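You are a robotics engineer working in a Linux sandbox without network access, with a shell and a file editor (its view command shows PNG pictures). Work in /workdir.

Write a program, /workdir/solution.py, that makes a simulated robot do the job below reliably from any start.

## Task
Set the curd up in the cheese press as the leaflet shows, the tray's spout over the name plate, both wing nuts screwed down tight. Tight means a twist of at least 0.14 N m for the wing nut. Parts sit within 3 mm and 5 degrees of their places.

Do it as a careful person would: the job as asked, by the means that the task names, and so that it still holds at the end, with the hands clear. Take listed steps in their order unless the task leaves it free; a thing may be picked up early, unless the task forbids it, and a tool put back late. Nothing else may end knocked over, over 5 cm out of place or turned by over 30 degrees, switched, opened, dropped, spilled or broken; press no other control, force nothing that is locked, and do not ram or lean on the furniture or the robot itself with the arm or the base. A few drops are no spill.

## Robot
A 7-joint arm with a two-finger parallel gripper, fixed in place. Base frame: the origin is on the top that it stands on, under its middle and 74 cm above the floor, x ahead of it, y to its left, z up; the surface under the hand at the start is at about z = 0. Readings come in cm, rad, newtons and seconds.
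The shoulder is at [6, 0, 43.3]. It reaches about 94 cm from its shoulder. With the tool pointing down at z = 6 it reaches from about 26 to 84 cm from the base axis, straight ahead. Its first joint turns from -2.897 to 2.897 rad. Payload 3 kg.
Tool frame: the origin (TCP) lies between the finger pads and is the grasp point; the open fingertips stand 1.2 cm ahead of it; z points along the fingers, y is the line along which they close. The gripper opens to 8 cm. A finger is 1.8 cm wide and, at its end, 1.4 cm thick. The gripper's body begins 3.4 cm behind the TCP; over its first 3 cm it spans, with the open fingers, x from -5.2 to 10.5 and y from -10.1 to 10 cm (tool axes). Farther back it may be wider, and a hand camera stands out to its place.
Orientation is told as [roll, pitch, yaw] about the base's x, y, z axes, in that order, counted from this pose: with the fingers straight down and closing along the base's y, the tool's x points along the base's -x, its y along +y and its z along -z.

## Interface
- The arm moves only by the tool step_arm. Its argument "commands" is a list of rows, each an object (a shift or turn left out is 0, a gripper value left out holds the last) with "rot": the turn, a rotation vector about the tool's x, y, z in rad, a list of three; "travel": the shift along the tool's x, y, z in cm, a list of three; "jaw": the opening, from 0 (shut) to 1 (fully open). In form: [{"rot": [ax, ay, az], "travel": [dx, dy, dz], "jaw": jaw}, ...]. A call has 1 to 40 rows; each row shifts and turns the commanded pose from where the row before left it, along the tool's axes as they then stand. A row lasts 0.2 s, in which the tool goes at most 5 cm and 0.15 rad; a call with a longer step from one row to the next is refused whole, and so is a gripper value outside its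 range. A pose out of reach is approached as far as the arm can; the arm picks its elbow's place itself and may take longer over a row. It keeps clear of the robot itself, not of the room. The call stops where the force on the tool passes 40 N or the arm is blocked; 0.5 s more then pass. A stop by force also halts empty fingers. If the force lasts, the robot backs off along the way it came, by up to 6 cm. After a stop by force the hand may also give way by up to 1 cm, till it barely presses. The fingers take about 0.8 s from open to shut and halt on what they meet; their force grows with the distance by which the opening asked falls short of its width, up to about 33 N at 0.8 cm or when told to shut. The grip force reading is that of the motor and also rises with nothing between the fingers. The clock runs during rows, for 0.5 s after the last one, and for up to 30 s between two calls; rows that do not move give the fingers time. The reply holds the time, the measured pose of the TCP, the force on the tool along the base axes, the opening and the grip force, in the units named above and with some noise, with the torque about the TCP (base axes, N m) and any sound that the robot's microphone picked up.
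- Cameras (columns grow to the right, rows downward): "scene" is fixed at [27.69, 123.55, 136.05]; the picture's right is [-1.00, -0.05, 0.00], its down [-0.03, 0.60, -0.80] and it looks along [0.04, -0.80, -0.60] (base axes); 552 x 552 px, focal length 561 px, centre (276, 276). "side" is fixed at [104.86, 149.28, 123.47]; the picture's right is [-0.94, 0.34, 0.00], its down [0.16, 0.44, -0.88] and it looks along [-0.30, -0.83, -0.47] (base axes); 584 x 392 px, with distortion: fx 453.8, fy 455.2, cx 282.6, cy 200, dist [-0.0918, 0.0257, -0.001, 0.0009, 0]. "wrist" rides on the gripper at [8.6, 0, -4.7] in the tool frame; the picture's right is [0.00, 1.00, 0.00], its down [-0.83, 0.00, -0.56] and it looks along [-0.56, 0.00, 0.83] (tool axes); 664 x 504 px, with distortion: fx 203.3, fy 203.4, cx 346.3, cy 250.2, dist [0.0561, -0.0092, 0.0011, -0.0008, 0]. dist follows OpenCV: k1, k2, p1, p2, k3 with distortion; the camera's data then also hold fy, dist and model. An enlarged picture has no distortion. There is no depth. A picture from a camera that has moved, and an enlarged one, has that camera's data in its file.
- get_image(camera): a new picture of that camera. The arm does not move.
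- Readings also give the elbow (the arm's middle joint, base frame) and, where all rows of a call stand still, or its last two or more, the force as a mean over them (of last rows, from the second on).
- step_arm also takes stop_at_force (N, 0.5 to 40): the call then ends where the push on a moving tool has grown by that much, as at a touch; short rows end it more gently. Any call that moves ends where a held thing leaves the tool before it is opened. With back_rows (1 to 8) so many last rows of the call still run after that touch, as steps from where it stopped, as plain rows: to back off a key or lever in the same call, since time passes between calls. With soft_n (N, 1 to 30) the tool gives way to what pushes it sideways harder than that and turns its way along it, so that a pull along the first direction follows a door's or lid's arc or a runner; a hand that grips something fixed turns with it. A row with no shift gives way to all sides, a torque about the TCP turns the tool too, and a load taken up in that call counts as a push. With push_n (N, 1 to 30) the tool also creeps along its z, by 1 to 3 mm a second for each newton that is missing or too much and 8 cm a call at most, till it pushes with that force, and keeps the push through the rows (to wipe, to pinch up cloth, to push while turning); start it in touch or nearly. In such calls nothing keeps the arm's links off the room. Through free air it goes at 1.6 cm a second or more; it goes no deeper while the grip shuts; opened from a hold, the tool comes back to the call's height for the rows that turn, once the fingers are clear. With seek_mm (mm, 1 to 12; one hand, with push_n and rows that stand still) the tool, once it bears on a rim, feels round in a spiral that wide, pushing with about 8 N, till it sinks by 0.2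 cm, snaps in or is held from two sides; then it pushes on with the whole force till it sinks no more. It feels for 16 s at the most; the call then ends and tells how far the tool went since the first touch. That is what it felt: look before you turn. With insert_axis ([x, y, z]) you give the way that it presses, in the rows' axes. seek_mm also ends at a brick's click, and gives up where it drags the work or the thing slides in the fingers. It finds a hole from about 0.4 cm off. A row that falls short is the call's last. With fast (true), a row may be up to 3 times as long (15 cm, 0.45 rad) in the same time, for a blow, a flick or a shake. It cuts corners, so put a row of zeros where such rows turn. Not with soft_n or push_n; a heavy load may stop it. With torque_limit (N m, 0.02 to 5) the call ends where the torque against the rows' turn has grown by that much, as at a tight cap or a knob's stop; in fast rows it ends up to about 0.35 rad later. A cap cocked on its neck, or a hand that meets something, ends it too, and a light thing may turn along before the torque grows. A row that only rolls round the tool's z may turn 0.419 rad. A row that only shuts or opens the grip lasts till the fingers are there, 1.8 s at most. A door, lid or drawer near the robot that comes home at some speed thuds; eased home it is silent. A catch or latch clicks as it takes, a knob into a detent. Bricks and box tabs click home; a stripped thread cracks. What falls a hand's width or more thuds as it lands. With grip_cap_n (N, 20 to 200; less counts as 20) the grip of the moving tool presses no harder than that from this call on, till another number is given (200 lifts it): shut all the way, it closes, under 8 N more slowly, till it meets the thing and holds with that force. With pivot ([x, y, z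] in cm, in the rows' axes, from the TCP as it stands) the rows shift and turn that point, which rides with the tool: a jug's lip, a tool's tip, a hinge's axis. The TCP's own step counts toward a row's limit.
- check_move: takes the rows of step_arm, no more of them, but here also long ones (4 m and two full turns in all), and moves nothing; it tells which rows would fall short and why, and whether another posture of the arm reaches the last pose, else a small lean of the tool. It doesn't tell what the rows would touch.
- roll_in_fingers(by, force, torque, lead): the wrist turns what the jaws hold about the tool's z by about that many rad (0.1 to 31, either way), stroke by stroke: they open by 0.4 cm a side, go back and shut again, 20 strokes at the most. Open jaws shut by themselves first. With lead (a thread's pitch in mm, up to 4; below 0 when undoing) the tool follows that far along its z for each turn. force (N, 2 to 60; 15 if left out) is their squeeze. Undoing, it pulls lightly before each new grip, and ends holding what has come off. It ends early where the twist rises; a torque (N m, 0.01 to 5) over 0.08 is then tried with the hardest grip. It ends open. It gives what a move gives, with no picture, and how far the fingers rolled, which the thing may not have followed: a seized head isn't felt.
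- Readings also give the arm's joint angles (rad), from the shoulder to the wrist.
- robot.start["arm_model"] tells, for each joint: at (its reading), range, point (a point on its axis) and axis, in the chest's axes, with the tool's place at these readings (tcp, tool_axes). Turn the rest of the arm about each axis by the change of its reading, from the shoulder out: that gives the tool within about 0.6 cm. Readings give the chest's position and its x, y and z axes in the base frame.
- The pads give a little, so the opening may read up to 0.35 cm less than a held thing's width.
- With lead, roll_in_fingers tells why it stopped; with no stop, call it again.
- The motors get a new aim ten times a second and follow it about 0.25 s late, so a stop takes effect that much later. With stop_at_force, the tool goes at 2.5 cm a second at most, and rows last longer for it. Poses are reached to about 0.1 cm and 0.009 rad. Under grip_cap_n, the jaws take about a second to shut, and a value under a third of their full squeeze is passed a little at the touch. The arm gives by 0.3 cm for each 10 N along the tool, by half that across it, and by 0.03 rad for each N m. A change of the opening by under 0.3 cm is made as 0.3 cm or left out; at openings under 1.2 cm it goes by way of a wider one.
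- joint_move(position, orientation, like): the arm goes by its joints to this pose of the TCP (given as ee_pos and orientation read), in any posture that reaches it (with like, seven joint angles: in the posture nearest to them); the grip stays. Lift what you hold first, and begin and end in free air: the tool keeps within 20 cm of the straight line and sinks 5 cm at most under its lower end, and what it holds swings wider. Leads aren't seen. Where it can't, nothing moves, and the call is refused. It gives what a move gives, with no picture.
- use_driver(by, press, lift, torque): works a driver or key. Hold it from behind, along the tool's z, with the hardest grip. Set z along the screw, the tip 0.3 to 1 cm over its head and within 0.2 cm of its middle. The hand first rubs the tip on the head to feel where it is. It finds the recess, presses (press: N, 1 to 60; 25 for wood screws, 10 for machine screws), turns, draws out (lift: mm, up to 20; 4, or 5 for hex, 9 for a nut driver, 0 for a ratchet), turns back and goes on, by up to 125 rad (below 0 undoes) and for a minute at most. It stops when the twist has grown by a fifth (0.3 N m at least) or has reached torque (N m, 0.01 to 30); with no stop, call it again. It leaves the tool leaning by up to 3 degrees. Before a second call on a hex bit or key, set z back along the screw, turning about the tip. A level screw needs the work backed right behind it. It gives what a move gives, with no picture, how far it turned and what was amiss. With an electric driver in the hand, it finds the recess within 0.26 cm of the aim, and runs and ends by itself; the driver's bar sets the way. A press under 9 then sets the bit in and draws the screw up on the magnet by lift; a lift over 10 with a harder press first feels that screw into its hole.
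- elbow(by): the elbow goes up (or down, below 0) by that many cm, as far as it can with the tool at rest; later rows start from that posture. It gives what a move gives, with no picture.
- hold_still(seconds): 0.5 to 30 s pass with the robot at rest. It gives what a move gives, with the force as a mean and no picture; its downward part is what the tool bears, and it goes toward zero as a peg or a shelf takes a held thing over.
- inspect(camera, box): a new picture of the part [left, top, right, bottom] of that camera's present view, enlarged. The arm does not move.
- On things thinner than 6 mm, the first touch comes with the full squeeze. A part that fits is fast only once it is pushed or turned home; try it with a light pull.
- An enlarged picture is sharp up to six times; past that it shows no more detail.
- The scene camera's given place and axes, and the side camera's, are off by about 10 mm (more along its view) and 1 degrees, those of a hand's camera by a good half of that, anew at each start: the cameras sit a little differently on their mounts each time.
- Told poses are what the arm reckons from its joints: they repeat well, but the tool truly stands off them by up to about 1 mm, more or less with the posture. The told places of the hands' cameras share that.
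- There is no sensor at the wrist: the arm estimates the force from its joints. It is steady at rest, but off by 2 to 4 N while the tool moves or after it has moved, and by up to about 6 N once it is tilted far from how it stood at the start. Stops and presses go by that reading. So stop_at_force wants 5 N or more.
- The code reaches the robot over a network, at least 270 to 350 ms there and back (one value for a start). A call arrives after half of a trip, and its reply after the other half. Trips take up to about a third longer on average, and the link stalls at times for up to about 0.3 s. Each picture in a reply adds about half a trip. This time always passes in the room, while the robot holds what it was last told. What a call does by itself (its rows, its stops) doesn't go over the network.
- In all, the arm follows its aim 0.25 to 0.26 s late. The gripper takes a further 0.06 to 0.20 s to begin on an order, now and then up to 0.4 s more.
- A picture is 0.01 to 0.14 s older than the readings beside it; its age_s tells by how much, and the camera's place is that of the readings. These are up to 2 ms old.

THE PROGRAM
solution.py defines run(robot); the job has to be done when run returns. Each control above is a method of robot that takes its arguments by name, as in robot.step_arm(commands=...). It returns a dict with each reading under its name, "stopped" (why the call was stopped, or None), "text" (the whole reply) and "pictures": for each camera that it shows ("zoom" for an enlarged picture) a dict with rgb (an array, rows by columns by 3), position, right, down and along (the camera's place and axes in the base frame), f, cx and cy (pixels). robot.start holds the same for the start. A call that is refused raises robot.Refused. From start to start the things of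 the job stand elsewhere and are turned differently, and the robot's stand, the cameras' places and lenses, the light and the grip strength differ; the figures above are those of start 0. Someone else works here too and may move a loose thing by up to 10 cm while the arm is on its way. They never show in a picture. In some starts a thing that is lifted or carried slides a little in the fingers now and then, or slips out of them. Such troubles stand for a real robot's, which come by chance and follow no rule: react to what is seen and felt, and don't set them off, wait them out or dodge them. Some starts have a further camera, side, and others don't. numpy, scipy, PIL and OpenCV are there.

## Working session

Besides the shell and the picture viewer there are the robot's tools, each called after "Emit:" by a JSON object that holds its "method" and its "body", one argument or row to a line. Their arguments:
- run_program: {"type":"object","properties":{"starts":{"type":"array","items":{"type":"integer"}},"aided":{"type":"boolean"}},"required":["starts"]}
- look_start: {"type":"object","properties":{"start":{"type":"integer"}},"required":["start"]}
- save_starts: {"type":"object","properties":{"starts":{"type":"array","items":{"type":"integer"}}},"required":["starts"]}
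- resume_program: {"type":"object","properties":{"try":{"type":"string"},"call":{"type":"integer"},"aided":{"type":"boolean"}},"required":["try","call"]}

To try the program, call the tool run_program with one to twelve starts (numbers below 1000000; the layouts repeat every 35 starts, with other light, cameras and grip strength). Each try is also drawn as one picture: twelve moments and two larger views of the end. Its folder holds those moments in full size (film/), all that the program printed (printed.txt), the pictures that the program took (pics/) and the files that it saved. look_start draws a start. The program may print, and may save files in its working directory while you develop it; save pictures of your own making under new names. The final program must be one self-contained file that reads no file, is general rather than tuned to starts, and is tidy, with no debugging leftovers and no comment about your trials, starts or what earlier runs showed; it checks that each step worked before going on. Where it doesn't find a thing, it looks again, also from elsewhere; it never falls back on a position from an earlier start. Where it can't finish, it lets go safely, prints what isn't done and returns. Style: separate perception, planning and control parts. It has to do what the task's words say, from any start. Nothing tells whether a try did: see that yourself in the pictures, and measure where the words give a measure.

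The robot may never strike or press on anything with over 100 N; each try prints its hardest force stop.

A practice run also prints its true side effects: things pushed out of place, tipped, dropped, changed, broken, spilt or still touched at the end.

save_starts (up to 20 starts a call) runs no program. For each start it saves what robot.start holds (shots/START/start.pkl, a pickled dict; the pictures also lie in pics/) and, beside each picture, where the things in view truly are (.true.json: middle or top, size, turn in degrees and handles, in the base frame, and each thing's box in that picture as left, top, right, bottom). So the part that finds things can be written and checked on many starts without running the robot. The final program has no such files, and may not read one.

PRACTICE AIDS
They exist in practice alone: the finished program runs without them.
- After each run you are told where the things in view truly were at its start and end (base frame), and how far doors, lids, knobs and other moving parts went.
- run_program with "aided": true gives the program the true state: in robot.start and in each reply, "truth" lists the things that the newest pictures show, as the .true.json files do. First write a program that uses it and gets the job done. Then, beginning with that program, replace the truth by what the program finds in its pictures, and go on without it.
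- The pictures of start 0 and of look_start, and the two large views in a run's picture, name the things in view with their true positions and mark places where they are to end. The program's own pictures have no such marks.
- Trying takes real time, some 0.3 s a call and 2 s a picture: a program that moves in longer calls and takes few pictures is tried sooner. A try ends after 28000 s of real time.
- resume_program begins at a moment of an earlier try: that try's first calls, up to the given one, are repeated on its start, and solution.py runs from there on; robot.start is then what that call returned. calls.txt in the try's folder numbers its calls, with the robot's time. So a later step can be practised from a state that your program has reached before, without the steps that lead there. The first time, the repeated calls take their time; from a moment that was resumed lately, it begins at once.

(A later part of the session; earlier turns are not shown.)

```bash
cd /workdir && sed -n 1,200p runs/068_start192/log.txt | cut -c1-190 | sed -n 30,110p
```

```text
[146|367]   lower True [-0.01  0.01 -0.12] drop 0.0 F [0.5 0.1 1.5]
[152|376]   seat check curd: 0.84 off [-0.03  0.05 -0.06] tilt 0.2 ok
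[152|376] STEP mould 0  cpu 121
[156|387]  exam mould at [ -4.07 -12.13   4.48] axis [-0.  0.  1.] [0.77, 0.81]
[156|387]   plan seat=True 0.1+0.2 tilt 0>0 lean 0 grip [0.  0.  5.3] w 7.4 cpu 0
[167|405]   hand 0.81 d [-0.06 -0.    0.03] rot [ 0.2 -0.1 -0. ] w 7.32
[171|416]   hand 0.77 d [ 0.03  0.01 -0.01] rot [-0.1 -0.1 -0. ] w 7.32
[171|416]   seat shift [0.   0.03 0.  ]
[175|430]   lower True [ 0.08 -0.02 -0.1 ] drop 0.0 F [-0.9  2.5  3.9]
[181|439]   seat check mould: 0.79 off [ 0.01  0.05 -0.07] tilt 0.1 ok
[181|439] STEP follower 0  cpu 127
[186|450]  exam follower at [-36.49 -14.73   2.07] axis [-0.25 -0.02  0.97] [0.7, 0.81]
[186|450]   plan seat=False 3.5+0.1 tilt 25>25 lean 14 grip [0.2  1.33 1.94] w 5.8 cpu 7
[191|468] Setback with the follower: the follower has gone from under the hand
[198|481] press [56.9  15.92 -0.01] -135.33 0.62
[210|501] SURVEY ['fol[-38. -21.]', 'blo[27. 14.]', 'cro[  3. -16.]', 'spr[21. -3.]', 'spr[20. 16.]', 'was[24.  1.]', 'was[17.  1.]', 'win[32. -3.]', 'win[32. -7.]']
[214|514]  exam follower at [-38.48 -20.68   1.52] axis [0. 0. 1.] [0.86, 0.79]
[214|514] Setback with the follower: no way to take it was found
[221|544] press [56.84 15.85 -0.06] -135.32 0.7
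[233|561] SURVEY ['fol[-39. -21.]', 'blo[27. 14.]', 'cro[  3. -16.]', 'spr[21. -3.]', 'spr[19. 16.]', 'was[17.  1.]', 'was[24.  1.]', 'win[32. -7.]', 'win[32. -3.]']
[237|582]  exam follower at [-38.55 -20.67   1.57] axis [-0.  0.  1.] [0.84, 0.82]
[237|582] Setback with the follower: no way to take it was found
[244|610] press [56.85 15.88 -0.07] -135.36 0.68
[259|639] SURVEY ['fol[-38. -21.]', 'blo[27. 14.]', 'cro[  3. -16.]', 'spr[21. -3.]', 'spr[19. 16.]', 'was[24.  1.]', 'was[17.  1.]', 'win[32. -3.]', 'win[32. -7.]']
[263|667]  exam follower at [-38.54 -20.69   1.57] axis [-0. -0.  1.] [0.86, 0.48]
[263|667] Setback with the follower: no way to take it was found
[270|698] press [56.86 15.88 -0.06] -135.31 0.68
[282|717] SURVEY ['fol[-39. -21.]', 'blo[27. 13.]', 'cro[  3. -16.]', 'spr[21. -3.]', 'spr[19. 16.]', 'was[24.  1.]', 'was[17.  1.]', 'win[32. -3.]', 'win[32. -7.]']
[286|737]  exam follower at [-38.55 -20.69   1.53] axis [-0. -0.  1.] [0.86, 0.69]
[286|737] Setback with the follower: no way to take it was found
[293|768] press [56.9  15.86 -0.05] -135.23 0.68
[305|790] SURVEY ['fol[-39. -21.]', 'blo[27. 13.]', 'cro[  3. -16.]', 'spr[21. -3.]', 'spr[19. 16.]', 'was[24.  1.]', 'was[17.  1.]', 'win[32. -7.]', 'win[32. -3.]']
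[309|805]  exam follower at [-38.56 -20.66   1.5 ] axis [-0. -0.  1.] [0.87, 0.84]
[309|805] Setback with the follower: no way to take it was found
[316|831] press [56.87 15.89 -0.04] -135.34 0.67
[331|859] SURVEY ['fol[-39. -21.]', 'blo[27. 14.]', 'cro[  3. -16.]', 'spr[21. -3.]', 'spr[19. 16.]', 'was[24.  1.]', 'was[17.  1.]', 'win[32. -7.]', 'win[32. -3.]']
[335|888]  exam follower at [-38.53 -20.7    1.5 ] axis [-0. -0.  1.] [0.88, 0.8]
[335|888] Setback with the follower: no way to take it was found
[342|918] press [56.89 15.86 -0.05] -135.18 0.68
[354|940] SURVEY ['fol[-39. -21.]', 'blo[27. 13.]', 'cro[  3. -16.]', 'spr[21. -3.]', 'spr[19. 16.]', 'was[24.  1.]', 'was[17.  1.]', 'win[32. -7.]', 'win[32. -3.]']
[358|956]  exam follower at [-38.58 -20.61   1.5 ] axis [-0. -0.  1.] [0.85, 0.82]
[358|956] Setback with the follower: no way to take it was found
[365|985] press [56.87 15.87 -0.04] -135.21 0.59
[377|1005] SURVEY ['fol[-38. -21.]', 'blo[27. 13.]', 'cro[  4. -16.]', 'spr[21. -3.]', 'spr[19. 16.]', 'was[24.  1.]', 'was[17.  1.]', 'win[32. -3.]', 'win[32. -7.]']
[381|1029]  exam follower at [-38.67 -20.69   1.52] axis [-0. -0.  1.] [0.88, 0.34]
[381|1029] Setback with the follower: no way to take it was found
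[388|1058] press [56.84 15.86 -0.08] -135.37 0.68
[403|1086] SURVEY ['fol[-39. -21.]', 'blo[27. 14.]', 'cro[  3. -16.]', 'spr[21. -3.]', 'spr[19. 16.]', 'was[24.  1.]', 'was[17.  1.]', 'win[32. -7.]', 'win[32. -3.]']
[407|1111]  exam follower at [-38.53 -20.71   1.51] axis [-0. -0.  1.] [0.84, 0.54]
[407|1111]   plan seat=False 7.0+0.1 tilt 45>45 lean 0 grip [-1.19 -1.06  2.01] w 5.6 cpu 6
[416|1137]   close False 5.6 0.0 23.0 
[418|1141] Setback with the follower: the fingers did not close on the follower as they should
[425|1155] press [56.89 15.92 -0.09] -135.27 0.65
[437|1174] SURVEY ['fol[-40. -21.]', 'blo[27. 13.]', 'cro[  3. -16.]', 'spr[21. -3.]', 'spr[20. 16.]', 'was[24.  1.]', 'was[17.  1.]', 'win[32. -3.]', 'win[32. -7.]']
[441|1188]  exam follower at [-40.82 -20.92   1.53] axis [-0. -0.  1.] [0.7, 0.9]
[441|1188] Setback with the follower: no way to take it was found
[448|1219] press [56.86 15.91 -0.09] -135.29 0.66
[461|1246] SURVEY ['fol[-41. -21.]', 'blo[27. 14.]', 'cro[  3. -16.]', 'spr[21. -3.]', 'spr[19. 16.]', 'was[24.  1.]', 'was[17.  1.]', 'win[32. -3.]', 'win[32. -7.]']
[465|1259]  exam follower at [-40.79 -20.86   1.53] axis [-0. -0.  1.] [0.86, 0.78]
[465|1259] Setback with the follower: no way to take it was found
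[471|1284] press [56.87 15.89 -0.13] -135.36 0.69
[486|1314] SURVEY ['fol[-41. -21.]', 'blo[27. 14.]', 'cro[  3. -16.]', 'spr[21. -3.]', 'spr[19. 16.]', 'was[24.  1.]', 'was[17.  1.]', 'win[32. -7.]', 'win[32. -3.]']
[490|1343]  exam follower at [-40.81 -20.99   1.56] axis [-0. -0.  1.] [0.37, 0.89]
[490|1343] Setback with the follower: no way to take it was found
[497|1374] press [56.92 15.87 -0.12] -135.29 0.71
[510|1400] SURVEY ['fol[-41. -21.]', 'blo[27. 13.]', 'cro[  3. -16.]', 'spr[21. -3.]', 'spr[19. 16.]', 'was[24.  1.]', 'was[17.  1.]', 'win[32. -7.]', 'win[32. -3.]']
[514|1416]  exam follower at [-40.77 -20.93   1.52] axis [-0. -0.  1.] [0.84, 0.81]
[514|1416] Setback with the follower: no way to take it was found
[514|1416] Stopped: the follower gave too many setbacks. Not done: seat a follower, seat a block, seat a crossbar, seat a spring, seat a spring, seat a washer, seat a washer, seat a wing nut
[517|1436] END cpu 536
```

```bash
cd /workdir && cat src/a_geometry.py src/b_shapes.py
```

```text
"""Sets the curd up in the cheese press as the leaflet shows.

Lengths are in cm and angles in rad. The file has five parts: geometry, the shapes
of the things, perception, planning and control.
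"""
import collections
import contextlib
import copy
import dataclasses
import functools
import itertools

import cv2
import numpy as np
from scipy import ndimage
from scipy.spatial import ConvexHull
from scipy.spatial.transform import Rotation

# ======================================================================================
# Geometry
# ======================================================================================

X, Y, Z = np.eye(3)
DEG = np.pi / 180
FINGERS_DOWN = np.diag([-1.0, 1.0, -1.0])


def unit(v):
    v = np.asarray(v, float)
    return v / np.maximum(np.linalg.norm(v, axis=-1, keepdims=True), 1e-12)


def turn(rotvec):
    return cv2.Rodrigues(np.asarray(rotvec, float))[0]


def rotvec(matrix):
    return Rotation.from_matrix(matrix).as_rotvec()


def angle(a, b):
    return float(np.arctan2(np.linalg.norm(np.cross(a, b)), np.dot(a, b)))


def swing(a, b):
    """The smallest rotation that takes direction a to direction b."""
    axis = np.cross(a, b)
    if np.linalg.norm(axis) < 1e-9:
        axis = np.cross(a, X if abs(a[0]) < 0.9 else Y)
    return turn(unit(axis) * angle(a, b))


def heading(R):
    return np.arctan2(R[1, 0], R[0, 0])


def tool_axes(yaw, tilt=0.0):
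    """Fingers down, turned by yaw, then tilted about the line along which they close.

    A positive tilt raises the hand's camera.
    """
    return turn(Z * yaw) @ FINGERS_DOWN @ turn(Y * tilt)


def yaws(count, whole=2 * np.pi):
    return np.array([turn(Z * whole * k / count) for k in range(count)])


class Pose:
    def __init__(self, p=(0.0, 0.0, 0.0), R=None):
        self.p = np.array(p, float)
        self.R = np.eye(3) if R is None else np.array(R, float)

    def __matmul__(self, other):
        return Pose(self.p + self.R @ other.p, self.R @ other.R)

    def __call__(self, points):
        return np.asarray(points, float) @ self.R.T + self.p

    def local(self, points):
        return (np.asarray(points, float) - self.p) @ self.R

    def inv(self):
        return Pose(-self.p @ self.R, self.R.T)

    def shifted(self, by):
        return Pose(self.p + by, self.R)

    def nudged(self, twist):
        """Shifted by twist[:3] and turned about its own origin by twist[3:] (outer axes)."""
        return Pose(self.p + twist[:3], turn(twist[3:]) @ self.R)

    def twist_from(self, other):
        return np.r_[self.p - other.p, rotvec(self.R @ other.R.T)]

    def apart_from(self, other):
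        """How far off another pose is, with a turn counted by what it does 8 cm away."""
        twist = self.twist_from(other)
        return max(np.linalg.norm(twist[:3]), 8 * np.linalg.norm(twist[3:]))

    @property
    def axis(self):
        return self.R[:, 2]


class Tube:
    """An upright cylinder, with a bore if one is given."""

    def __init__(self, radius, bottom, top, bore=0.0, at=(0.0, 0.0)):
        self.radius, self.bottom, self.top, self.bore = radius, bottom, top, bore
        self.at = np.array(at, float)
        a = np.linspace(0, 2 * np.pi, 24, endpoint=False)
        rim = self.at + radius * np.c_[np.cos(a), np.sin(a)]
        self.corners = np.vstack([np.c_[rim, np.full(len(a), z)] for z in (bottom, top)])

    def distance(self, points):
        r = np.linalg.norm(points[..., :2] - self.at, axis=-1)
        side = np.maximum(r - self.radius, self.bore - r) if self.bore else r - self.radius
        end = np.maximum(points[..., 2] - self.top, self.bottom - points[..., 2])
        outside = np.hypot(np.maximum(side, 0), np.maximum(end, 0))
        return outside + np.minimum(np.maximum(side, end), 0)

    def entry(self, points, ray, skin):
        """How many lengths of each ray lie between its point and the solid under its skin."""
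        dz = np.where(np.abs(ray[:, 2]) < 1e-9, 1e-9, ray[:, 2])
        t0, t1 = (self.bottom + skin - points[:, 2]) / dz, (self.top - skin - points[:, 2]) / dz
        enter, leave = self._crossing(points, ray, self.radius - skin)
        enter = np.maximum(np.maximum(enter, np.minimum(t0, t1)), 0)
        leave = np.minimum(leave, np.maximum(t0, t1))
        if self.bore:
            bore_in, bore_out = self._crossing(points, ray, self.bore + skin)
            enter = np.where((bore_in <= enter) & (enter < bore_out), bore_out, enter)
        return np.where(enter < leave, enter, np.inf)

    def _crossing(self, points, ray, radius):
        q = points[:, :2] - self.at
        a = (ray[:, :2] ** 2).sum(1) + 1e-12
        b = (q * ray[:, :2]).sum(1)
        root = np.sqrt(np.maximum(b * b - a * ((q ** 2).sum(1) - radius ** 2), 0))
        return (-b - root) / a, (-b + root) / a


class Hull:
    """The convex body spanned by some corners."""

    def __init__(self, corners):
        self.corners = np.array(corners, float)
        self.planes = np.unique(ConvexHull(self.corners).equations.round(6), axis=0)

    def distance(self, points):
        return (points @ self.planes[:, :3].T + self.planes[:, 3]).max(-1)

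    def entry(self, points, ray, skin):
        height = points @ self.planes[:, :3].T + self.planes[:, 3] + skin
        rate = ray @ self.planes[:, :3].T
        rate = np.where(np.abs(rate) < 1e-9, 1e-9, rate)
        t = -height / rate
        enter = np.maximum(np.where(rate < 0, t, 0).max(1), 0)
        return np.where(enter < np.where(rate > 0, t, np.inf).min(1), enter, np.inf)


def box(xs, ys, zs):
    return Hull(list(itertools.product(xs, ys, zs)))


def loop(corners):
    return list(zip(corners, list(corners[1:]) + [corners[0]]))


def rectangle(half_x, half_y, z):
    return loop([(-half_x, -half_y, z), (half_x, -half_y, z),
                 (half_x, half_y, z), (-half_x, half_y, z)])


def surface_points(solids, spacing):
    points = []
    for solid in solids:
        hull = ConvexHull(solid.corners)
        for a, b, c in hull.points[hull.simplices]:
            n = int(np.ceil(max(np.linalg.norm(e) for e in (b - a, c - b, a - c)) / spacing))
            i, j = np.triu_indices(n + 1)
            points.append(a + np.outer(i / n, b - a) + np.outer(1 - j / n, c - a))
    points = np.vstack(points)
    points = points[np.unique((points / spacing).round(), axis=0, return_index=True)[1]]
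    return np.vstack([points] + [solid.corners for solid in solids])


class Shape:
    """A thing's solid pieces, and the edges by which a picture shows it.

    lines are pairs of ends; rings are (radius, z, x, y); walls are upright cylinders
    (radius, bottom, top, x, y), whose outline depends on where they are seen from.
    A coil has no steady edges, and is known by the outline of its colour alone.
    The edges of a soft thing may lie as far as play off their places.
    """

    def __init__(self, solids, lines=(), rings=(), walls=(), step=0.2, coil=False, play=0.0):
        self.solids, self.step, self.coil, self.play = solids, step, coil, play
        points, tangents = [np.zeros((0, 3))], [np.zeros((0, 3))]
        for a, b in np.array(lines, float).reshape(-1, 2, 3):
            shares = self._shares(np.linalg.norm(b - a))
            points.append(a + shares[:, None] * (b - a))
            tangents.append(np.tile(unit(b - a), (len(shares), 1)))
        for radius, z, x, y in rings:
            a = 2 * np.pi * self._shares(2 * np.pi * radius, least=12)
            points.append(np.c_[x + radius * np.cos(a), y + radius * np.sin(a), z + 0 * a])
            tangents.append(np.c_[-np.sin(a), np.cos(a), 0 * a])
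        self.points, self.tangents = np.vstack(points), np.vstack(tangents)
        self.walls = np.array([(x, y, bottom + share * (top - bottom), radius, side)
                               for radius, bottom, top, x, y in walls for side in (-1, 1)
                               for share in self._shares(top - bottom)]).reshape(-1, 5)
        self.corners = np.vstack([s.corners for s in solids])
        self.middle = (self.corners.min(0) + self.corners.max(0)) / 2
        self.reach = np.linalg.norm(self.corners - self.middle, axis=1).max()

    def _shares(self, length, least=1):
        count = max(least, int(round(length / self.step)))
        return (np.arange(count) + 0.5) / count

    def distance(self, points):
        return np.min([s.distance(points) for s in self.solids], axis=0)

    def entry(self, points, rays, skin=0.015):
        return np.min([s.entry(points, rays, skin) for s in self.solids], axis=0)

    def filling(self):
        """Points spread through the solids."""
        low, high = self.corners.min(0), self.corners.max(0)
        points = np.random.default_rng(0).uniform(low, high, (2000, 3))
        return points[self.distance(points) < -0.08][:40]

    def skin(self):
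        """Points spread over the solids."""
        return surface_points(self.solids, 0.8)

    def edges(self, eyes, every=1):
        """For each eye: points along the edges, their directions, and which of them it sees."""
        walls, count = self.walls[::every], len(eyes)
        toward = eyes[:, None, :2] - walls[:, :2]
        a = np.arctan2(toward[..., 1], toward[..., 0]) + walls[:, 4] * np.arccos(np.minimum(
            walls[:, 3] / np.maximum(np.linalg.norm(toward, axis=-1), 1e-6), 1))
        outline = walls[:, :3] + walls[:, 3:4] * np.stack([np.cos(a), np.sin(a), 0 * a], -1)
        points = np.concatenate([np.tile(self.points[::every], (count, 1, 1)), outline], 1)
        tangents = np.vstack([self.tangents[::every], np.tile(Z, (len(walls), 1))])
        flat, rays = points.reshape(-1, 3), (eyes[:, None] - points).reshape(-1, 3)
        seen = self.entry(flat, rays) > 1
        if self.coil:
            seen &= self.entry(flat, -rays) > 1
        return points, tangents, seen.reshape(count, -1)


class Squashed(Shape):
    """A soft shape, narrowed along its y to some share of its width."""

    def __init__(self, whole, share):
        self.__dict__.update(whole.__dict__)
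        self.whole, self.scale, self.play = whole, np.array([1, share, 1]), whole.play / 2

    def distance(self, points):
        return self.whole.distance(points / self.scale)

    def entry(self, points, rays, skin=0.015):
        return self.whole.entry(points / self.scale, rays / self.scale, skin)

    def edges(self, eyes, every=1):
        points, tangents, seen = self.whole.edges(eyes / self.scale, every)
        return points * self.scale, tangents * self.scale, seen


class Body:
    """A shape at a pose."""

    def __init__(self, shape, pose):
        self.shape, self.pose = shape, pose

    @property
    def middle(self):
        return self.pose(self.shape.middle)

    def distance(self, points):
        return self.shape.distance(self.pose.local(points))

    def hides(self, points, eye, skin=-0.03):
        points = self.pose.local(points)
        return self.shape.entry(points, self.pose.local(eye) - points, skin) < 1

    @property
    def corners(self):
        return self.pose(self.shape.corners)

    def placed(self, pose):
        body = copy.copy(self)
        body.pose = pose
        return body

    def turned(self, rotation):
        """The body turned about its middle (outer axes)."""
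        R = rotation @ self.pose.R
        return self.placed(Pose(self.middle - R @ self.shape.middle, R))


class Relief:
    """How high things stand over the table, as a grid round a centre."""

    CELL, HALF = 0.125, (480, 420)

    def __init__(self, centre):
        self.centre = centre
        self.heights = np.zeros((2 * self.HALF[0], 2 * self.HALF[1]), np.float32)

    def with_bodies(self, bodies, heights=0.0):
        relief = Relief(self.centre)
        np.maximum(self.heights, heights, out=relief.heights)
        for body in bodies:
            for solid in body.shape.solids:
                corners = body.pose(solid.corners)
                cells = self.cells(corners)
                low, high = np.maximum(cells.min(0) - 1, 0), cells.max(0) + 2
                window = relief.heights[low[0]:high[0], low[1]:high[1]]
                above = self.places(np.argwhere(np.ones(window.shape)) + low, 60.0)
                down = np.tile(-body.pose.R[2], (len(above), 1))
                top = 60.0 - solid.entry(body.pose.local(above), down, 0.0)
                np.maximum(window, top.reshape(window.shape), out=window)
        return relief

    def cells(self, points):
        cells = self.centre.local(points)[..., :2] / self.CELL + self.HALF
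        return np.clip(cells, 0, np.array(self.heights.shape) - 1).astype(np.int32)

    def places(self, cells, z):
        local = (cells + 0.5 - self.HALF) * self.CELL
        return self.centre(np.concatenate([local, np.full_like(local[..., :1], z)], -1))

    def under(self, points):
        cells = self.cells(points)
        return self.heights[cells[..., 0], cells[..., 1]]

    def landing(self, origin, ray, over):
        """Where a downward ray first comes within over of the top."""
        points = origin + np.arange(4, 150, 0.2)[:, None] * ray
        return points[np.argmax(points[:, 2] - over <= self.under(points))]

    def widened(self):
        """(margin, heights) with everything grown sideways by rising margins."""
        levels, heights = [(0.0, self.heights)], self.heights
        for step in range(1, 13):
            kernel = cv2.MORPH_RECT if step % 2 else cv2.MORPH_CROSS
            heights = cv2.dilate(heights, cv2.getStructuringElement(kernel, (3, 3)))
            if step in (1, 2, 4, 7, 12):
                levels.append((step * self.CELL, heights))
        return levels

    def gaps(self, points):
        """For sets of points, the least height over each widened top."""
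        index = self.cells(points) @ np.array([self.heights.shape[1], 1], np.int32)
        return [(points[..., 2] - heights.take(index)).min(-1) for _, heights in self.widened]

    def headroom(self, points):
        """For sets of points, the least height over everything that is near them."""
        cells = self.cells(points)
        return (points[..., 2] - self.widened[-1][1][cells[..., 0], cells[..., 1]]).min(-1)

    def clearance(self, points):
        """How far sets of points keep from everything. Room underneath counts double."""
        margins = [margin for margin, _ in self.widened]
        least = [np.maximum(margin, 2 * gap)
                 for margin, gap in zip([-np.inf] + margins, self.gaps(points))]
        return np.minimum(np.min(least, axis=0), margins[-1])


def around(place, radius):
    return place + radius * np.vstack([np.eye(3), -np.eye(3)])


def padded(body, margin):
    """The body's corners, moved out from its middle by a margin."""
    return body.corners + margin * unit(body.corners - body.middle)

# ======================================================================================
# The shapes of the things. A part's origin is the middle of its underside, z its axis.
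# The press's origin is on the table under its middle, x toward a post, the name plate
# at -y.
# ======================================================================================

SIDES = (-1, 1)
BOARD_TOP, BED_TOP, RAIL_TOP = 1.2, 3.6, 2.0
POST_X, POST_RADIUS, POST_TOP, THREAD_FOOT = 8.5, 0.395, 18.3, 15.4
THREAD_PITCH = 0.125


def round_part(radius, height, bore=0.0, mouth=0.0, step=0.1):
    rings = [(r, z, 0, 0) for r in (radius, mouth) if r for z in (0, height)]
    return Shape([Tube(radius, 0, height, bore)], rings=rings,
                 walls=[(radius, 0, height, 0, 0)], step=step)


def tray_shapes():
    """The whole tray, and the tray as its spout alone shows it."""
    out, inner, high, gap, lip, end, low, floor = 5.0, 4.72, 2.18, 0.79, 1.1, 7.4, 1.7, 0.45
    solids = [box((-out, out), (-out, out), (0, floor)), box((-out, out), (inner, out), (0, high)),
              Tube(4.2, 0, 0.78, 3.85), box((-lip, lip), (-end, -out), (0, floor))]
    spout, walls = [((-gap, -end, floor), (gap, -end, floor))], []
    for s in SIDES:
        solids += [box((s * inner, s * out), (-out, out), (0, high)),
                   box((s * gap, s * out), (-out, -inner), (0, high)),
                   box((s * gap, s * lip), (-end, -out), (0, low))]
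        spout += [((s * w, -out, z), (s * w, -end, z))
                  for w, z in ((gap, low), (lip, low), (gap, floor))]
        for w in (out, inner):
            walls += [((0, w, high), (s * w, w, high)), ((s * w, w, high), (s * w, -w, high)),
                      ((s * w, -w, high), (s * gap, -w, high))]
    rings = [(3.76, 0.64, 0, 0), (3.92, 0.8, 0, 0), (4.24, 0.8, 0, 0)]
    return Shape(solids, walls + spout, rings, step=0.25), Shape(solids, spout, step=0.12)


def crossbar_shape():
    half, high, boss = 1.2, 1.4, 1.4
    solids = [box((-7.6, 7.6), (-half, half), (0.05, high - 0.05))]
    solids += [Tube(boss, 0, high, 0.46, (s * POST_X, 0)) for s in SIDES]
    lines = [((-7.6, s * half, z), (7.6, s * half, z)) for s in SIDES for z in (0.07, high - 0.07)]
    rings = [(r, z, s * POST_X, 0) for s in SIDES for r in (boss, 0.54) for z in (0, high)]
    return Shape(solids, lines, rings, [(boss, 0, high, s * POST_X, 0) for s in SIDES])


def wing_nut_shape():
    radius, high, half = 0.825, 1.2, 0.178
    wing = [(0.7, 0.2), (1.5, 0.5), (2.1, 1.4), (2.0, 2.1), (1.3, 2.1), (0.7, 1.25)]
    solids, lines = [Tube(radius, 0, high, 0.42)], []
    for s in SIDES:
        solids.append(Hull([(s * x, t * half, z) for x, z in wing for t in SIDES]))
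        lines += [((s * a[0], t * half, a[1]), (s * b[0], t * half, b[1]))
                  for a, b in zip(wing, wing[1:]) for t in SIDES]
        lines += [((s * x, -half, z), (s * x, half, z)) for x, z in wing[1:5]]
    rings = [(r, z, 0, 0) for r in (radius, 0.48) for z in (0, high)]
    return Shape(solids, lines, rings, [(radius, 0, high, 0, 0)], step=0.08)


def press_shape():
    out, inner, rim = 5.7, 5.07, 4.11
    solids = [box((-11, 11), (-6.5, 6.5), (BOARD_TOP, BED_TOP - 0.1))]
    for s in SIDES:
        solids += [box((-out, out), (s * inner, s * out), (BED_TOP - 0.1, rim - 0.1)),
                   box((s * inner, s * out), (-out, out), (BED_TOP - 0.1, rim - 0.1)),
                   Tube(POST_RADIUS, BED_TOP, POST_TOP - 0.1, at=(s * POST_X, 0)),
                   Tube(0.95, BED_TOP, BED_TOP + 0.8, at=(s * POST_X, 0))]
    lines = (rectangle(out, out, rim) + rectangle(5.27, 5.27, rim) + rectangle(out, out, BED_TOP)
             + rectangle(inner, inner, BED_TOP) + rectangle(10.92, 6.42, BED_TOP - 0.08))
    walls = [(POST_RADIUS, BED_TOP + 1.2, POST_TOP - 0.2, s * POST_X, 0) for s in SIDES]
    rings = [(POST_RADIUS, THREAD_FOOT, s * POST_X, 0) for s in SIDES]
    return Shape(solids, lines, rings, walls, step=0.3)


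def post_tips(xs):
    return Shape([Tube(POST_RADIUS, -9, -0.13, at=(x, 0)) for x in xs],
                 rings=[(r, z, x, 0) for x in xs
                        for r, z in ((0.29, 0), (POST_RADIUS, THREAD_FOOT - POST_TOP))],
                 walls=[(POST_RADIUS, -1.3, -0.2, x, 0) for x in xs], step=0.05)


def board_shape():
    solids = [box((-34, 34), (-18, 14), (0, BOARD_TOP)),
              box((14.5, 26.5), (0, 2), (BOARD_TOP, RAIL_TOP))]
    solids += [Tube(0.36, BOARD_TOP, 2.5, at=(x, 9)) for x in (16, 22)]
    corners = [(-33.95, -17.95), (33.95, -17.95), (33.95, 13.95), (-33.95, 13.95)]
    return Shape(solids, loop([(x, y, BOARD_TOP) for x, y in corners]), step=1.0)


def leaflet_shape():
    """A card that leans back from its foot, the middle of which is the origin."""
    face = [(-21, 0, 0), (21, 0, 0), (21, 9.6, 26.5), (-21, 9.6, 26.5)]
    return Shape([Hull(face + [(-21, 19.3, 0), (21, 19.3, 0)])], loop(face), step=1.0)


TRAY, SPOUT = tray_shapes()
CURD = Shape([Tube(2.9, 0.3, 4.5), Tube(2.6, 0, 4.8)], walls=[(2.9, 0.3, 4.5, 0, 0)],
             rings=[(2.9, 0.3, 0, 0), (2.9, 4.5, 0, 0), (2.59, 4.8, 0, 0)], play=0.25)
MOULD = round_part(3.695, 6.6, bore=3.22, mouth=3.35, step=0.25)
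FOLLOWER = Shape([Tube(3.08, 0.17, 1.0), Tube(2.9, 0, 1.0), Tube(0.8, 1.0, 3.1)],
                 rings=[(3.08, 0.17, 0, 0), (3.08, 1.0, 0, 0), (0.8, 1.0, 0, 0), (0.6, 3.2, 0, 0)],
                 walls=[(3.08, 0.17, 1.0, 0, 0), (0.8, 1.0, 3.0, 0, 0)], step=0.15)
BLOCK = round_part(1.895, 2.8, bore=0.86, mouth=0.93)
CROSSBAR = crossbar_shape()
SPRING = Shape([Tube(0.79, 0.1, 2.7), Tube(0.68, 0, 2.8)], walls=[(0.79, 0.2, 2.6, 0, 0)],
               rings=[(0.79, 0.07, 0, 0), (0.79, 2.73, 0, 0)], step=0.08, coil=True)
WASHER = round_part(1.2, 0.5, bore=0.44, mouth=0.53, step=0.08)
WING_NUT = wing_nut_shape()
PRESS = press_shape()
POST_TIP, POST_PAIR = post_tips([0]), post_tips([-POST_X, POST_X])
BOARD = board_shape()
LEAFLET = leaflet_shape()
KEPT_FREE = Shape([Tube(9, 0, 2)])
ROBOT_STAND = Shape([box((-30, 14.7), (-13.1, 21.7), (6.4, 10)), Tube(8.5, 10, 50, at=(6, 0))])

FINGERTIP_Z, FULL_OPENING, PAD_MIDDLE = 1.2, 8.0, (0.0, 0.0, 0.35)


def finger_solids(opening):
    solids = []
    for s in SIDES:
        y = s * opening / 2
        pad = [(x, y + s * d, z) for d in (0, 1.4) for w, z in ((0.89, -0.47), (0.89, 0.95),
                                                                 (0.65, FINGERTIP_Z))
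               for x in (-w, w)]
        shank = [(x, y + s * d, z) for w, ds, z in ((0.89, (0.8, 1.4), -0.45),
                                                    (1.05, (1.9, 2.6), -2.3))
                 for x in (-w, w) for d in ds]
        root = box((-1.05, 1.05), (y + s * 1.2, y + s * 2.6), (-3.5, -2.3))
        solids += [Hull(pad), Hull(shank), root]
    return solids


def hand_solids():
    lens = Pose([8.85, 0, -6.35], turn(Y * -34 * DEG))
    return [Hull([(x, y, z) for w, z in ((1.9, -3.4), (2.4, -10.5))
                  for x in (-w, w) for y in (-10.2, 10.2)]
                 + [(x, y, -10.5) for x in (-3.1, 3.1) for y in (-7, 7)]),
            box((-5.25, -2.0), (-1.75, 1.75), (-8.1, -4.4)),
            Hull(lens(list(itertools.product((-1.25, 1.25), repeat=3)))),
            Hull([(x, y, z + d) for x, z in ((2.5, -10), (8, -7))
                  for y in (-0.6, 0.6) for d in (-0.7, 0.7)]),
            Tube(3.3, -10.5, -8.8), Tube(4.6, -27, -10.3),
            box((-3.1, 3.1), (-10, 10), (-15.5, -10.3))]


@functools.lru_cache(maxsize=None)
def hand_shape(opening):
    return Shape(finger_solids(opening) + hand_solids()[:2])


def open_fingers_shape(sides):
    """The edges that the hand's camera sees of the fully open fingers."""
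    edges = [((0.849, 0.963, -0.38), (0.839, 0.968, 0.95)),
             ((0.8, 0.823, -0.489), (-0.9, 0.821, -0.49)),
             ((0.847, 1.461, -0.39), (0.832, 1.457, 0.95)),
             ((0.695, 0.15, 1.178), (0.72, 1.25, 1.174)),
             ((-0.935, 0.1, -0.434), (-0.941, 0.72, -0.447)),
             ((0.826, 0.1, -0.439), (0.834, 0.75, -0.447)),
             ((-0.951, 0.855, -0.565), (-1.056, 1.574, -1.809)),
             ((0.848, 1.566, -0.444), (1.004, 2.231, -1.683)),
             ((0.865, 0.851, -0.56), (0.953, 1.588, -1.807))]
    cores = [box((-0.7, 0.7), (s * 4.1, s * 5.3), (-0.3, 1.0)) for s in sides]
    lines = [(np.array(edge) + 4 * Y) * (1, s, 1) for edge in edges for s in sides]
    return Shape(cores, lines, step=0.06)
```

```bash
cd /workdir && cat src/b_z_kinds.py src/c_view.py
```

```text
def attitudes(*sets):
    """Rotations from sets of (headings, over how many degrees, tilt about x)."""
    return np.vstack([yaws(count, whole * DEG) @ turn(X * tilt * DEG)
                      for count, whole, tilt in sets])


@dataclasses.dataclass(eq=False)
class Grip:
    """A way to hold a part: the tool's pose on it, the width held and a cost to rank it by.

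    A final grip will do for setting the part into the press; others only for laying it anew.
    The fingers come to the part wider open than it is by a margin.
    """
    tool: Pose
    width: float
    cost: float
    final: bool
    margin: float = 1.3

    @property
    def opening(self):
        return min(self.width + self.margin, FULL_OPENING)

    @property
    def release(self):
        return min(self.width + 1.0, FULL_OPENING)


def grips(point, heading, width, tilts, depths, cost=0.0, final=True, roll=0, margin=1.3):
    """Grips that have a point of the part between the pads, depths ahead of the TCP."""
    return [Grip(Pose(np.array(point) - depth * R[:, 2], R), width,
                 cost + 0.5 * (tilt * DEG) ** 2 + 1.2 * (depth - 0.3) ** 2, final, margin)
            for tilt in tilts for depth in depths
            for R in [tool_axes(heading * DEG, tilt * DEG) @ turn(X * roll * DEG)]]


@dataclasses.dataclass(eq=False)
class Kind:
    """What is known of a sort of part.

    colours: (mean, spread) of log red over green, log blue over green and log brightness,
        all against the grey board.
    attitudes: how it lies as a rule.
    seat: the height of its underside in the finished press.
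    entry: the height at which its guide begins.
    proud: how far over its seat a touch may stop it, once it is in its guide.
    seeks_below: up to how far over its seat it may be pressed to feel for the way in.
    circles: radii by which it shows where its colour does not.
    turns: how many times a turn about its axis gives the same shape; 0 if it is round.
    reversible: its two ends are alike.
    usual_lean: how far (degrees) from upright it is likely to be found.
    settles: the lean (degrees) at which it may be let go on the board.
    drop: how far over its seat it may be let go.
    soft: it takes no hard grip.
    tumbles: it may come to rest leaning on an edge in any way.
    stands_out: a wide patch of its colour is something else, such as a cloth.
    """
    name: str
    shape: Shape
    colours: list
    attitudes: np.ndarray
    grips: list
    seat: float
    entry: float
    proud: float = 0.6
    seeks_below: float = np.inf
    circles: tuple = ()
    turns: int = 0
    reversible: bool = True
    usual_lean: float = 135.0
    settles: float = 0.0
    drop: float = 0.0
    soft: bool = False
    tumbles: bool = False
    stands_out: bool = False

    def odd_attitudes(self):
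        """Rotations spread over all the ways in which it may lean on an edge."""
        tilts = range(15, 91 if self.reversible else 180, 25)
        leaning = attitudes(*[(4 + int(11 * np.sin(tilt * DEG)), 360, tilt) for tilt in tilts])
        spins = yaws(7, np.pi) if self.turns == 2 else yaws(1)
        return (leaning[:, None] @ spins).reshape(-1, 3, 3)


class Part(Body):
    def __init__(self, kind, pose):
        super().__init__(kind.shape, pose)
        self.kind = kind


UPRIGHT, LYING = (1, 360, 0), (16, 180, 90)
LEANING = (UPRIGHT, (8, 360, 11), (12, 360, 22))
ALL_TILTS = range(-90, 91, 15)
STEEL = ((0.03, 0.03, 0.1), (0.09, 0.09, 0.7))
YELLOW = [((0.2, -0.8, 0.1), (0.13, 0.3, 0.7))]
GREEN = [((-0.27, -0.14, 0.0), (0.11, 0.12, 0.6))]
PAPER = [((0.05, -0.03, 0.65), (0.06, 0.07, 0.35))]


def tray_grips():
    wall = 4.86
    places = [(x, wall, 0) for x in (0, -2.4, 2.4)] + [(x, -wall, 0) for x in (-2.6, 2.6)]
    places += [(s * wall, y, 90) for s in SIDES for y in (0, -3.2, 3.2)]
    return [grip for x, y, heading in places for flip in (0, 180)
            for grip in grips((x, y, 1.5), heading + flip, 0.27, (-20, -10, 0, 10, 20),
                              (0.55, 0.75), 0.1 * min(abs(x), abs(y)))]


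def crossbar_grips():
    found = []
    for x, margin in itertools.product((0, 1.5, 3, -1.5, -3), (1.3, 0.7)):
        found += grips((x, 0, 0.8), 0, 2.4, (-10, 0, 10, 20), (0.4, 0.65, 0.9),
                       0.1 * x ** 2 + 1.3 - margin, margin=margin)
    for x, side, margin in itertools.product((2, 4, 6, POST_X), SIDES, (1.3, 0.7)):
        found += grips((side * x, 0, 0.8), 0, 2.8 if x == POST_X else 2.4, (-45, -25, 0, 30, 45),
                       (0.45, 0.7, 0.9), 0.07 * x ** 2 + 1.3 - margin, False, margin=margin)
    for x, roll in itertools.product((0, 2, -2), (-24, -12, 12, 24)):
        found += grips((x, 0, 0.7), 0, 2.65, (0,), (0.5, 0.7, 0.9), abs(roll) / 30, False, roll)
    # Beside the board's edge, one fingertip stays over the board and one goes down to the table.
    for x, side, roll in itertools.product((0, 3, -3, 5.5, -5.5), SIDES, (11.5, 13)):
        found += grips((x, 0, 0.09 + 3.0 * np.sin(roll * DEG)), 0, 2.45, (0,), (FINGERTIP_Z,),
                       0.07 * x ** 2 + roll / 6, False, side * roll, 0.7)
    return found


def washer_grips():
    """From above; on its edge; where it is cramped, slanted or with a corner of each fingertip."""
    found = grips((0, 0, 0.25), 0, 2.4, (-10, 0, 10), (0.45, 0.65, 0.85, 1.05))
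    found += grips((0, 0, 0.25), 0, 2.4, (-90, -65, 65, 90), (0.65, 0.85), final=False)
    tilts = (5, 10, 14, 17, 20, 25, 30, 45)
    for side, tilt, aside in itertools.product(SIDES, tilts, (-0.6, 0, 0.6)):
        R = tool_axes(0, side * tilt * DEG)
        level = 0.08 + (0.65 + aside) * np.sin(tilt * DEG)
        if level < 0.3:
            tool = Pose(level * Z - R @ (side * aside, 0, FINGERTIP_Z), R)
            cost = 2.3 + abs(aside) + tilt / 30 + 4 * level
            found += [Grip(tool, 2.4, cost - margin, False, margin) for margin in (1.3, 0.7)]
    return found


def wing_nut_grips():
    by_wings = [grip for skew in (0, -7, 7)
                for grip in grips((0, 0, 1.55), 90 + skew, 4.2, range(-165, 166, 5),
                                  (0.25, 0.45, 0.65), abs(skew) / 30, final=False)]
    end_to_end = [grip for spin in range(-30, 31, 10) for side in SIDES
                  for grip in grips((0, 0, 0.8), spin, 1.6, (0,), (0.52, 0.65, 0.8),
                                    (spin / 30) ** 2, False, side * 90, 1.7)]
    return grips((0, 0, 0.7), 0, 1.65, (-10, 0, 10), (0.7, 0.85)) + by_wings + end_to_end


TRAY_KIND = Kind(
    "tray", TRAY, [STEEL], attitudes((72, 360, 0)), tray_grips(),
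    seat=3.7, entry=4.11, proud=0.35, circles=(3.8, 4.2), turns=1, reversible=False)
CURD_KIND = Kind(
    "curd", CURD, [((0.06, -0.12, 0.7), (0.05, 0.06, 0.3))], attitudes(*LEANING, LYING),
    grips((0, 0, 3.0), 0, 5.8, ALL_TILTS, (0.3,))
    + grips((0, 0, 3.6), 0, 5.8, ALL_TILTS, (0.3,), 0.8),
    seat=4.1, entry=4.4, proud=0.7, seeks_below=0.0, usual_lean=40, settles=15, soft=True)
MOULD_KIND = Kind(
    "mould", MOULD, [((0.05, -0.01, 0.5), (0.07, 0.06, 0.35))], attitudes(*LEANING, LYING),
    grips((0, 0, 5.0), 0, 7.39, ALL_TILTS, (0.3,))
    + grips((0, 0, 5.7), 0, 7.39, ALL_TILTS, (0.3,), 0.2),
    seat=4.1, entry=8.9, proud=0.25, seeks_below=1.0, usual_lean=40, settles=15)
FOLLOWER_KIND = Kind(
    "follower", FOLLOWER, [((0.27, -0.31, 0.12), (0.07, 0.08, 0.3))],
    attitudes(*LEANING, (16, 360, 137)),
    grips((0, 0, 2.1), 0, 1.6, range(-30, 31, 10), (0.4, 0.6, 0.8))
    + grips((0, 0, 0.55), 0, 6.16, range(-180, 180, 15), (0.0, 0.6), 0.5, final=False),
    seat=8.9, entry=10.7, reversible=False, usual_lean=40, settles=60, drop=0.5, tumbles=True)
BLOCK_KIND = Kind(
    "block", BLOCK, [((0.27, -0.14, -0.5), (0.07, 0.08, 0.3))], attitudes(*LEANING, LYING),
    grips((0, 0, 1.9), 0, 3.79, ALL_TILTS, (0.3, 0.6))
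    + grips((0, 0, 1.4), 0, 3.79, ALL_TILTS, (0.3,), 0.1),
    seat=9.9, entry=12.1, settles=20, drop=1.0, tumbles=True)
CROSSBAR_KIND = Kind(
    "crossbar", CROSSBAR,
    [((-0.27, -0.12, -0.1), (0.1, 0.08, 0.4)), ((-0.06, -0.02, 0.55), (0.05, 0.06, 0.25))],
    attitudes((60, 180, 0), (120, 360, 28)), crossbar_grips(),
    seat=12.7, entry=POST_TOP, seeks_below=4.0, turns=2, settles=20)
SPRING_KIND = Kind(
    "spring", SPRING, [((0.95, -0.17, -0.6), (0.3, 0.15, 0.6))], attitudes(UPRIGHT, LYING),
    grips((0, 0, 1.9), 0, 1.6, ALL_TILTS, (0.3, 0.55, 0.75))
    + grips((0, 0, 1.4), 0, 1.6, ALL_TILTS, (0.3, 0.55, 0.75), 0.1),
    seat=14.1, entry=POST_TOP, settles=12, drop=1.0, tumbles=True)
WASHER_KIND = Kind(
    "washer", WASHER, [STEEL], attitudes(UPRIGHT), washer_grips(),
    seat=16.9, entry=POST_TOP, circles=(0.5, 1.2), usual_lean=20, settles=56, drop=0.5,
    tumbles=True)
NUT_KIND = Kind(
    "wing nut", WING_NUT, [((0.28, -0.85, -0.35), (0.1, 0.22, 0.6))],
    attitudes((12, 180, 0), (12, 180, 180), (24, 360, 90), (24, 360, 65), (24, 360, 115)),
    wing_nut_grips(),
    seat=POST_TOP - 0.2, entry=POST_TOP, proud=0.45, turns=2, reversible=False, settles=24,
    tumbles=True, stands_out=True)

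Step = collections.namedtuple("Step", "kind side")
LEAFLET_STEPS = (
    [Step(kind, 0) for kind in (TRAY_KIND, CURD_KIND, MOULD_KIND, FOLLOWER_KIND, BLOCK_KIND,
                                CROSSBAR_KIND)]
    + [Step(kind, side) for kind in (SPRING_KIND, WASHER_KIND, NUT_KIND) for side in SIDES])
NUT_STEPS = LEAFLET_STEPS[-2:]

# ======================================================================================
# Perception: pictures, and shapes fitted to their edges
# ======================================================================================

CAMERA_IN_TOOL = Pose([8.57, 0.0, -4.63], turn(Y * -34.2 * DEG) @ turn(Z * 90 * DEG))


class View:
    """A picture of the hand's camera without distortion, and where that camera stood."""

    def __init__(self, picture, tcp, opening, mount=CAMERA_IN_TOOL):
        self.f = np.array([picture["f"], picture.get("fy", picture["f"])], float)
        self.centre = np.array([picture["cx"], picture["cy"]], float) - 0.5
        self.rgb = np.ascontiguousarray(picture["rgb"])
        if "dist" in picture:
            lens = np.array([[self.f[0], 0, self.centre[0]], [0, self.f[1], self.centre[1]],
                             [0, 0, 1]])
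            self.rgb = cv2.undistort(self.rgb, lens, np.array(picture["dist"], float))
        self.size = np.array(self.rgb.shape[1::-1])
        u, _, vt = np.linalg.svd(np.array([picture[k] for k in ("right", "down", "along")]).T)
        self.tool = Pose(tcp, u @ vt @ CAMERA_IN_TOOL.R.T)
        self.eye = self.tool @ mount
        self.screens = [Body(hand_shape(round(opening, 1)), self.tool)]
        self.grey = np.zeros(3)

    def project(self, points):
        q = self.eye.local(points)
        return self.centre + self.f * q[..., :2] / np.maximum(q[..., 2:], 1e-3)

    def ray(self, pixels):
        q = (np.asarray(pixels, float) - self.centre) / self.f
        return unit(np.concatenate([q, np.ones_like(q[..., :1])], -1) @ self.eye.R.T)

    def on_level(self, pixels, z):
        ray = self.ray(pixels)
        return self.eye.p + ray * ((z - self.eye.p[2]) / np.minimum(ray[..., 2], -1e-3))[..., None]

    def inside(self, pixels, border=3):
        return ((pixels >= border) & (pixels <= self.size - 1 - border)).all(-1)

    def shows(self, points, screens=()):
        """Which of the points lie in the picture with nothing in front of them."""
        shown = self.inside(self.project(points))
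        for screen in [*self.screens, *screens]:
            if shown.any():
                shown[shown] = ~screen.hides(points[shown], self.eye.p)
        return shown

    def pixels_per_cm(self, point):
        return self.f[0] / max(self.eye.local(point)[2], 1.0)

    @functools.lru_cache(maxsize=8)
    def logs(self, sigma):
        """The logarithms of red, green and blue, blurred."""
        return cv2.log(cv2.GaussianBlur(self.rgb.astype(np.float32), (0, 0), sigma) + 10.0)

    def grid(self, step):
        return np.dstack(np.meshgrid(*[np.arange(0.0, n, step) for n in self.size]))

    def balance(self, board, screens, otherwise):
        """Takes the colour of the grey board as neutral."""
        points = self.on_level(self.grid(14).reshape(-1, 2), BOARD_TOP)
        points = points[board.distance(points - 0.3 * Z) < -0.25]
        points = points[self.shows(points, screens)]
        self.grey = otherwise
        if len(points) > 80:
            self.grey = np.median(sample(self.logs(1.0), self.project(points)[None])[0], axis=0)

    def tint(self, colours, pixels):
        """How like the colours the picture is at some pixels, from 0 to 1."""
        logs = sample(self.logs(1.0), pixels) - self.grey
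        features = logs @ np.array([[1, 0, 1 / 3], [-1, -1, 1 / 3], [0, 1, 1 / 3]])
        return np.max([np.exp(-0.5 * (((features - mean) / spread) ** 2).sum(-1))
                       for mean, spread in colours], axis=0).astype(np.float32)

    @functools.lru_cache(maxsize=8)
    def coil_outline(self, sigma, radius):
        """What is red, with gaps up to twice the radius filled in."""
        red, green, blue = np.moveaxis(self.logs(1.0), -1, 0)
        clear = (red - green < 0.5) | (red + blue < 2 * green + 0.2)
        clear = cv2.medianBlur(clear.astype(np.uint8), 3)
        near = cv2.distanceTransform(clear, cv2.DIST_L2, cv2.DIST_MASK_PRECISE) <= radius
        filled = cv2.distanceTransform(near.astype(np.uint8), cv2.DIST_L2,
                                       cv2.DIST_MASK_PRECISE) > radius
        return cv2.GaussianBlur(0.7 * filled.astype(np.float32), (0, 0), sigma)

    def strips(self, body, pixels, sigma):
        """The picture at some pixels, with colour boosted against light and shade."""
        sigma = max(1.0, round(sigma * 2) / 2)
        if body.shape.coil:
            radius = 3 * round(self.pixels_per_cm(body.middle) / 4)
            return np.dstack([sample(self.coil_outline(sigma, radius), pixels)] * 3)
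        logs = sample(self.logs(sigma), pixels)
        return 1.6 * logs - logs.mean(-1, keepdims=True)


def sample(image, pixels):
    pixels = np.asarray(pixels, np.float32)
    return cv2.remap(image, pixels[..., 0], pixels[..., 1], cv2.INTER_LINEAR,
                     borderMode=cv2.BORDER_REPLICATE)


def nearest_edges(view, body, pixels, normals, span):
    """Seeks an edge within span pixels along each normal: (offset, trust from 0 to 1)."""
    pitch = max(0.7, span / 8)
    sigma, aside = max(1.0, 0.8 * pitch), max(2.0, 1.3 * pitch)
    count = int(np.ceil(span / pitch)) + 2
    offsets = pitch * np.arange(-count, count + 1)
    across = pixels[:, None] + offsets[None, :, None] * normals[:, None]
    along = (normals[:, ::-1] * (-1, 1))[:, None] * aside
    strips = [view.strips(body, across + k * along, sigma) for k in (-1, 0, 1)]
    profile = sum(strips) / 3
    slope = np.linalg.norm(profile[:, 2:] - profile[:, :-2], axis=-1) * sigma / pitch
    skew = np.linalg.norm(strips[2] - strips[0], axis=-1)[:, 2:-2] * sigma / aside
    left, mid, right = slope[:, :-2], slope[:, 1:-1], slope[:, 2:]
    offsets = offsets[2:-2]
    trust = mid ** 2 / (mid ** 2 + 0.035 ** 2) / (1 + (skew / (0.45 * mid + 1e-6)) ** 4)
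    trust *= (mid >= left) & (mid > right)
    best = (trust * mid ** 0.3 * np.exp(-0.5 * (offsets / (0.7 * span)) ** 2)).argmax(1)
    pick = np.arange(len(pixels)), best
    bend = np.minimum(left[pick] - 2 * mid[pick] + right[pick], -1e-9)
    fine = np.clip(0.5 * (left[pick] - right[pick]) / bend, -0.5, 0.5)
    return offsets[best] + pitch * fine, trust[pick]


class Match:
    """A body's edge points, paired with the edges found within span (cm) of them in a view."""

    def __init__(self, view, body, span, screens=()):
        (points,), tangents, (seen,) = body.shape.edges(body.pose.local([view.eye.p]))
        points, tangents = points[seen], tangents[seen]
        pixels = view.project(body.pose(points))
        ahead = view.project(body.pose(points + 0.01 * tangents)) - pixels
        self.view, self.scale = view, view.pixels_per_cm(body.middle)
        seen = np.zeros(len(points), bool)
        cells = (pixels / (0.8 * body.shape.step * self.scale)).round() @ (1, 1e4)
        seen[np.unique(cells, return_index=True)[1]] = True
        seen &= np.linalg.norm(ahead, axis=1) > 0.002 * self.scale
        self.facing = seen.sum()
        seen &= view.shows(body.pose(points), screens)
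        self.points, self.normals = points[seen], unit(ahead[seen])[:, ::-1] * (-1, 1)
        self.span = max(2.0, max(span, body.shape.play) * self.scale)
        self.offset = self.trust = np.zeros(0)
        if seen.any():
            self.offset, self.trust = nearest_edges(view, body, pixels[seen], self.normals,
                                                    self.span)
        self.targets = pixels[seen] + self.offset[:, None] * self.normals

    def equations(self, pose, middle):
        """Normal equations for the twist about middle that brings the points to their edges."""
        view, world = self.view, pose(self.points)
        q = view.eye.local(world)
        miss = ((view.project(world) - self.targets) * self.normals).sum(1)
        g = self.normals * view.f / q[:, 2:]
        g = np.c_[g, -(g * q[:, :2]).sum(1) / q[:, 2]] @ view.eye.R.T
        J = np.c_[g, np.cross(world - middle, g)]
        spread = max(0.6, self.span / 3)
        weight = self.trust / (1 + (miss / spread) ** 2) ** 2 / spread ** 2 * min(1, 40 / len(q))
        return J.T @ (weight[:, None] * J), J.T @ (weight * miss)


def slack(across, up, tilt, yaw):
    """How far a fit may be expected to move a body: cm, cm, degrees, degrees."""
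    return slack_along(np.eye(3), (across, across, up), (tilt, tilt, yaw))


def slack_along(axes, shifts, turns):
    """The same along and about any three axes, as the stiffness that holds a fit back."""
    frame = np.kron(np.eye(2), axes)
    return frame @ np.diag(np.r_[shifts, np.multiply(turns, DEG)] ** -2.0) @ frame.T


def fit(body, views, spans, leeway, screens=(), about=None):
    """The body moved till its edges lie on those that the views show.

    The leeway holds for turns about its middle, or about a given place.
    """
    pivot = Pose(body.shape.middle if about is None else body.pose.local(about))
    anchor = pose = body.pose @ pivot
    for span in spans:
        matches = [Match(view, body.placed(pose @ pivot.inv()), span, screens) for view in views]
        for _ in range(3):
            H, b = leeway, leeway @ pose.twist_from(anchor)
            for match in matches:
                if len(match.points) > 3:
                    h, g = match.equations(pose @ pivot.inv(), pose.p)
                    H, b = H + h, b + g
            pose = pose.nudged(-np.linalg.solve(H, b))
    return body.placed(pose @ pivot.inv())


def support(body, views, screens=(), least_shown=0.7, give=0.0):
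    """The share of the body's visible edges that the views bear out.

    It counts against the body if less than least_shown of its edges are visible at all.
    With give, the body may first slide about that far to suit each view.
    """
    bodies = [fit(body, [view], narrowing(give), slack(give, 0.01, 0.1, 0.3), screens)
              if give else body for view in views]
    matches = [Match(view, body, 0.08, screens) for view, body in zip(views, bodies)]
    found = sum((m.trust * np.exp(-0.5 * (m.offset / (0.5 * m.span)) ** 2)).sum() for m in matches)
    return found / max(sum(len(m.trust) for m in matches),
                       least_shown * np.mean([m.facing for m in matches]), 10)


def narrowing(span):
    """Spans for a fit that begins with edges up to span away."""
    return [s for s in span * 0.55 ** np.arange(8) if s > 0.06] + [0.05, 0.05]
```

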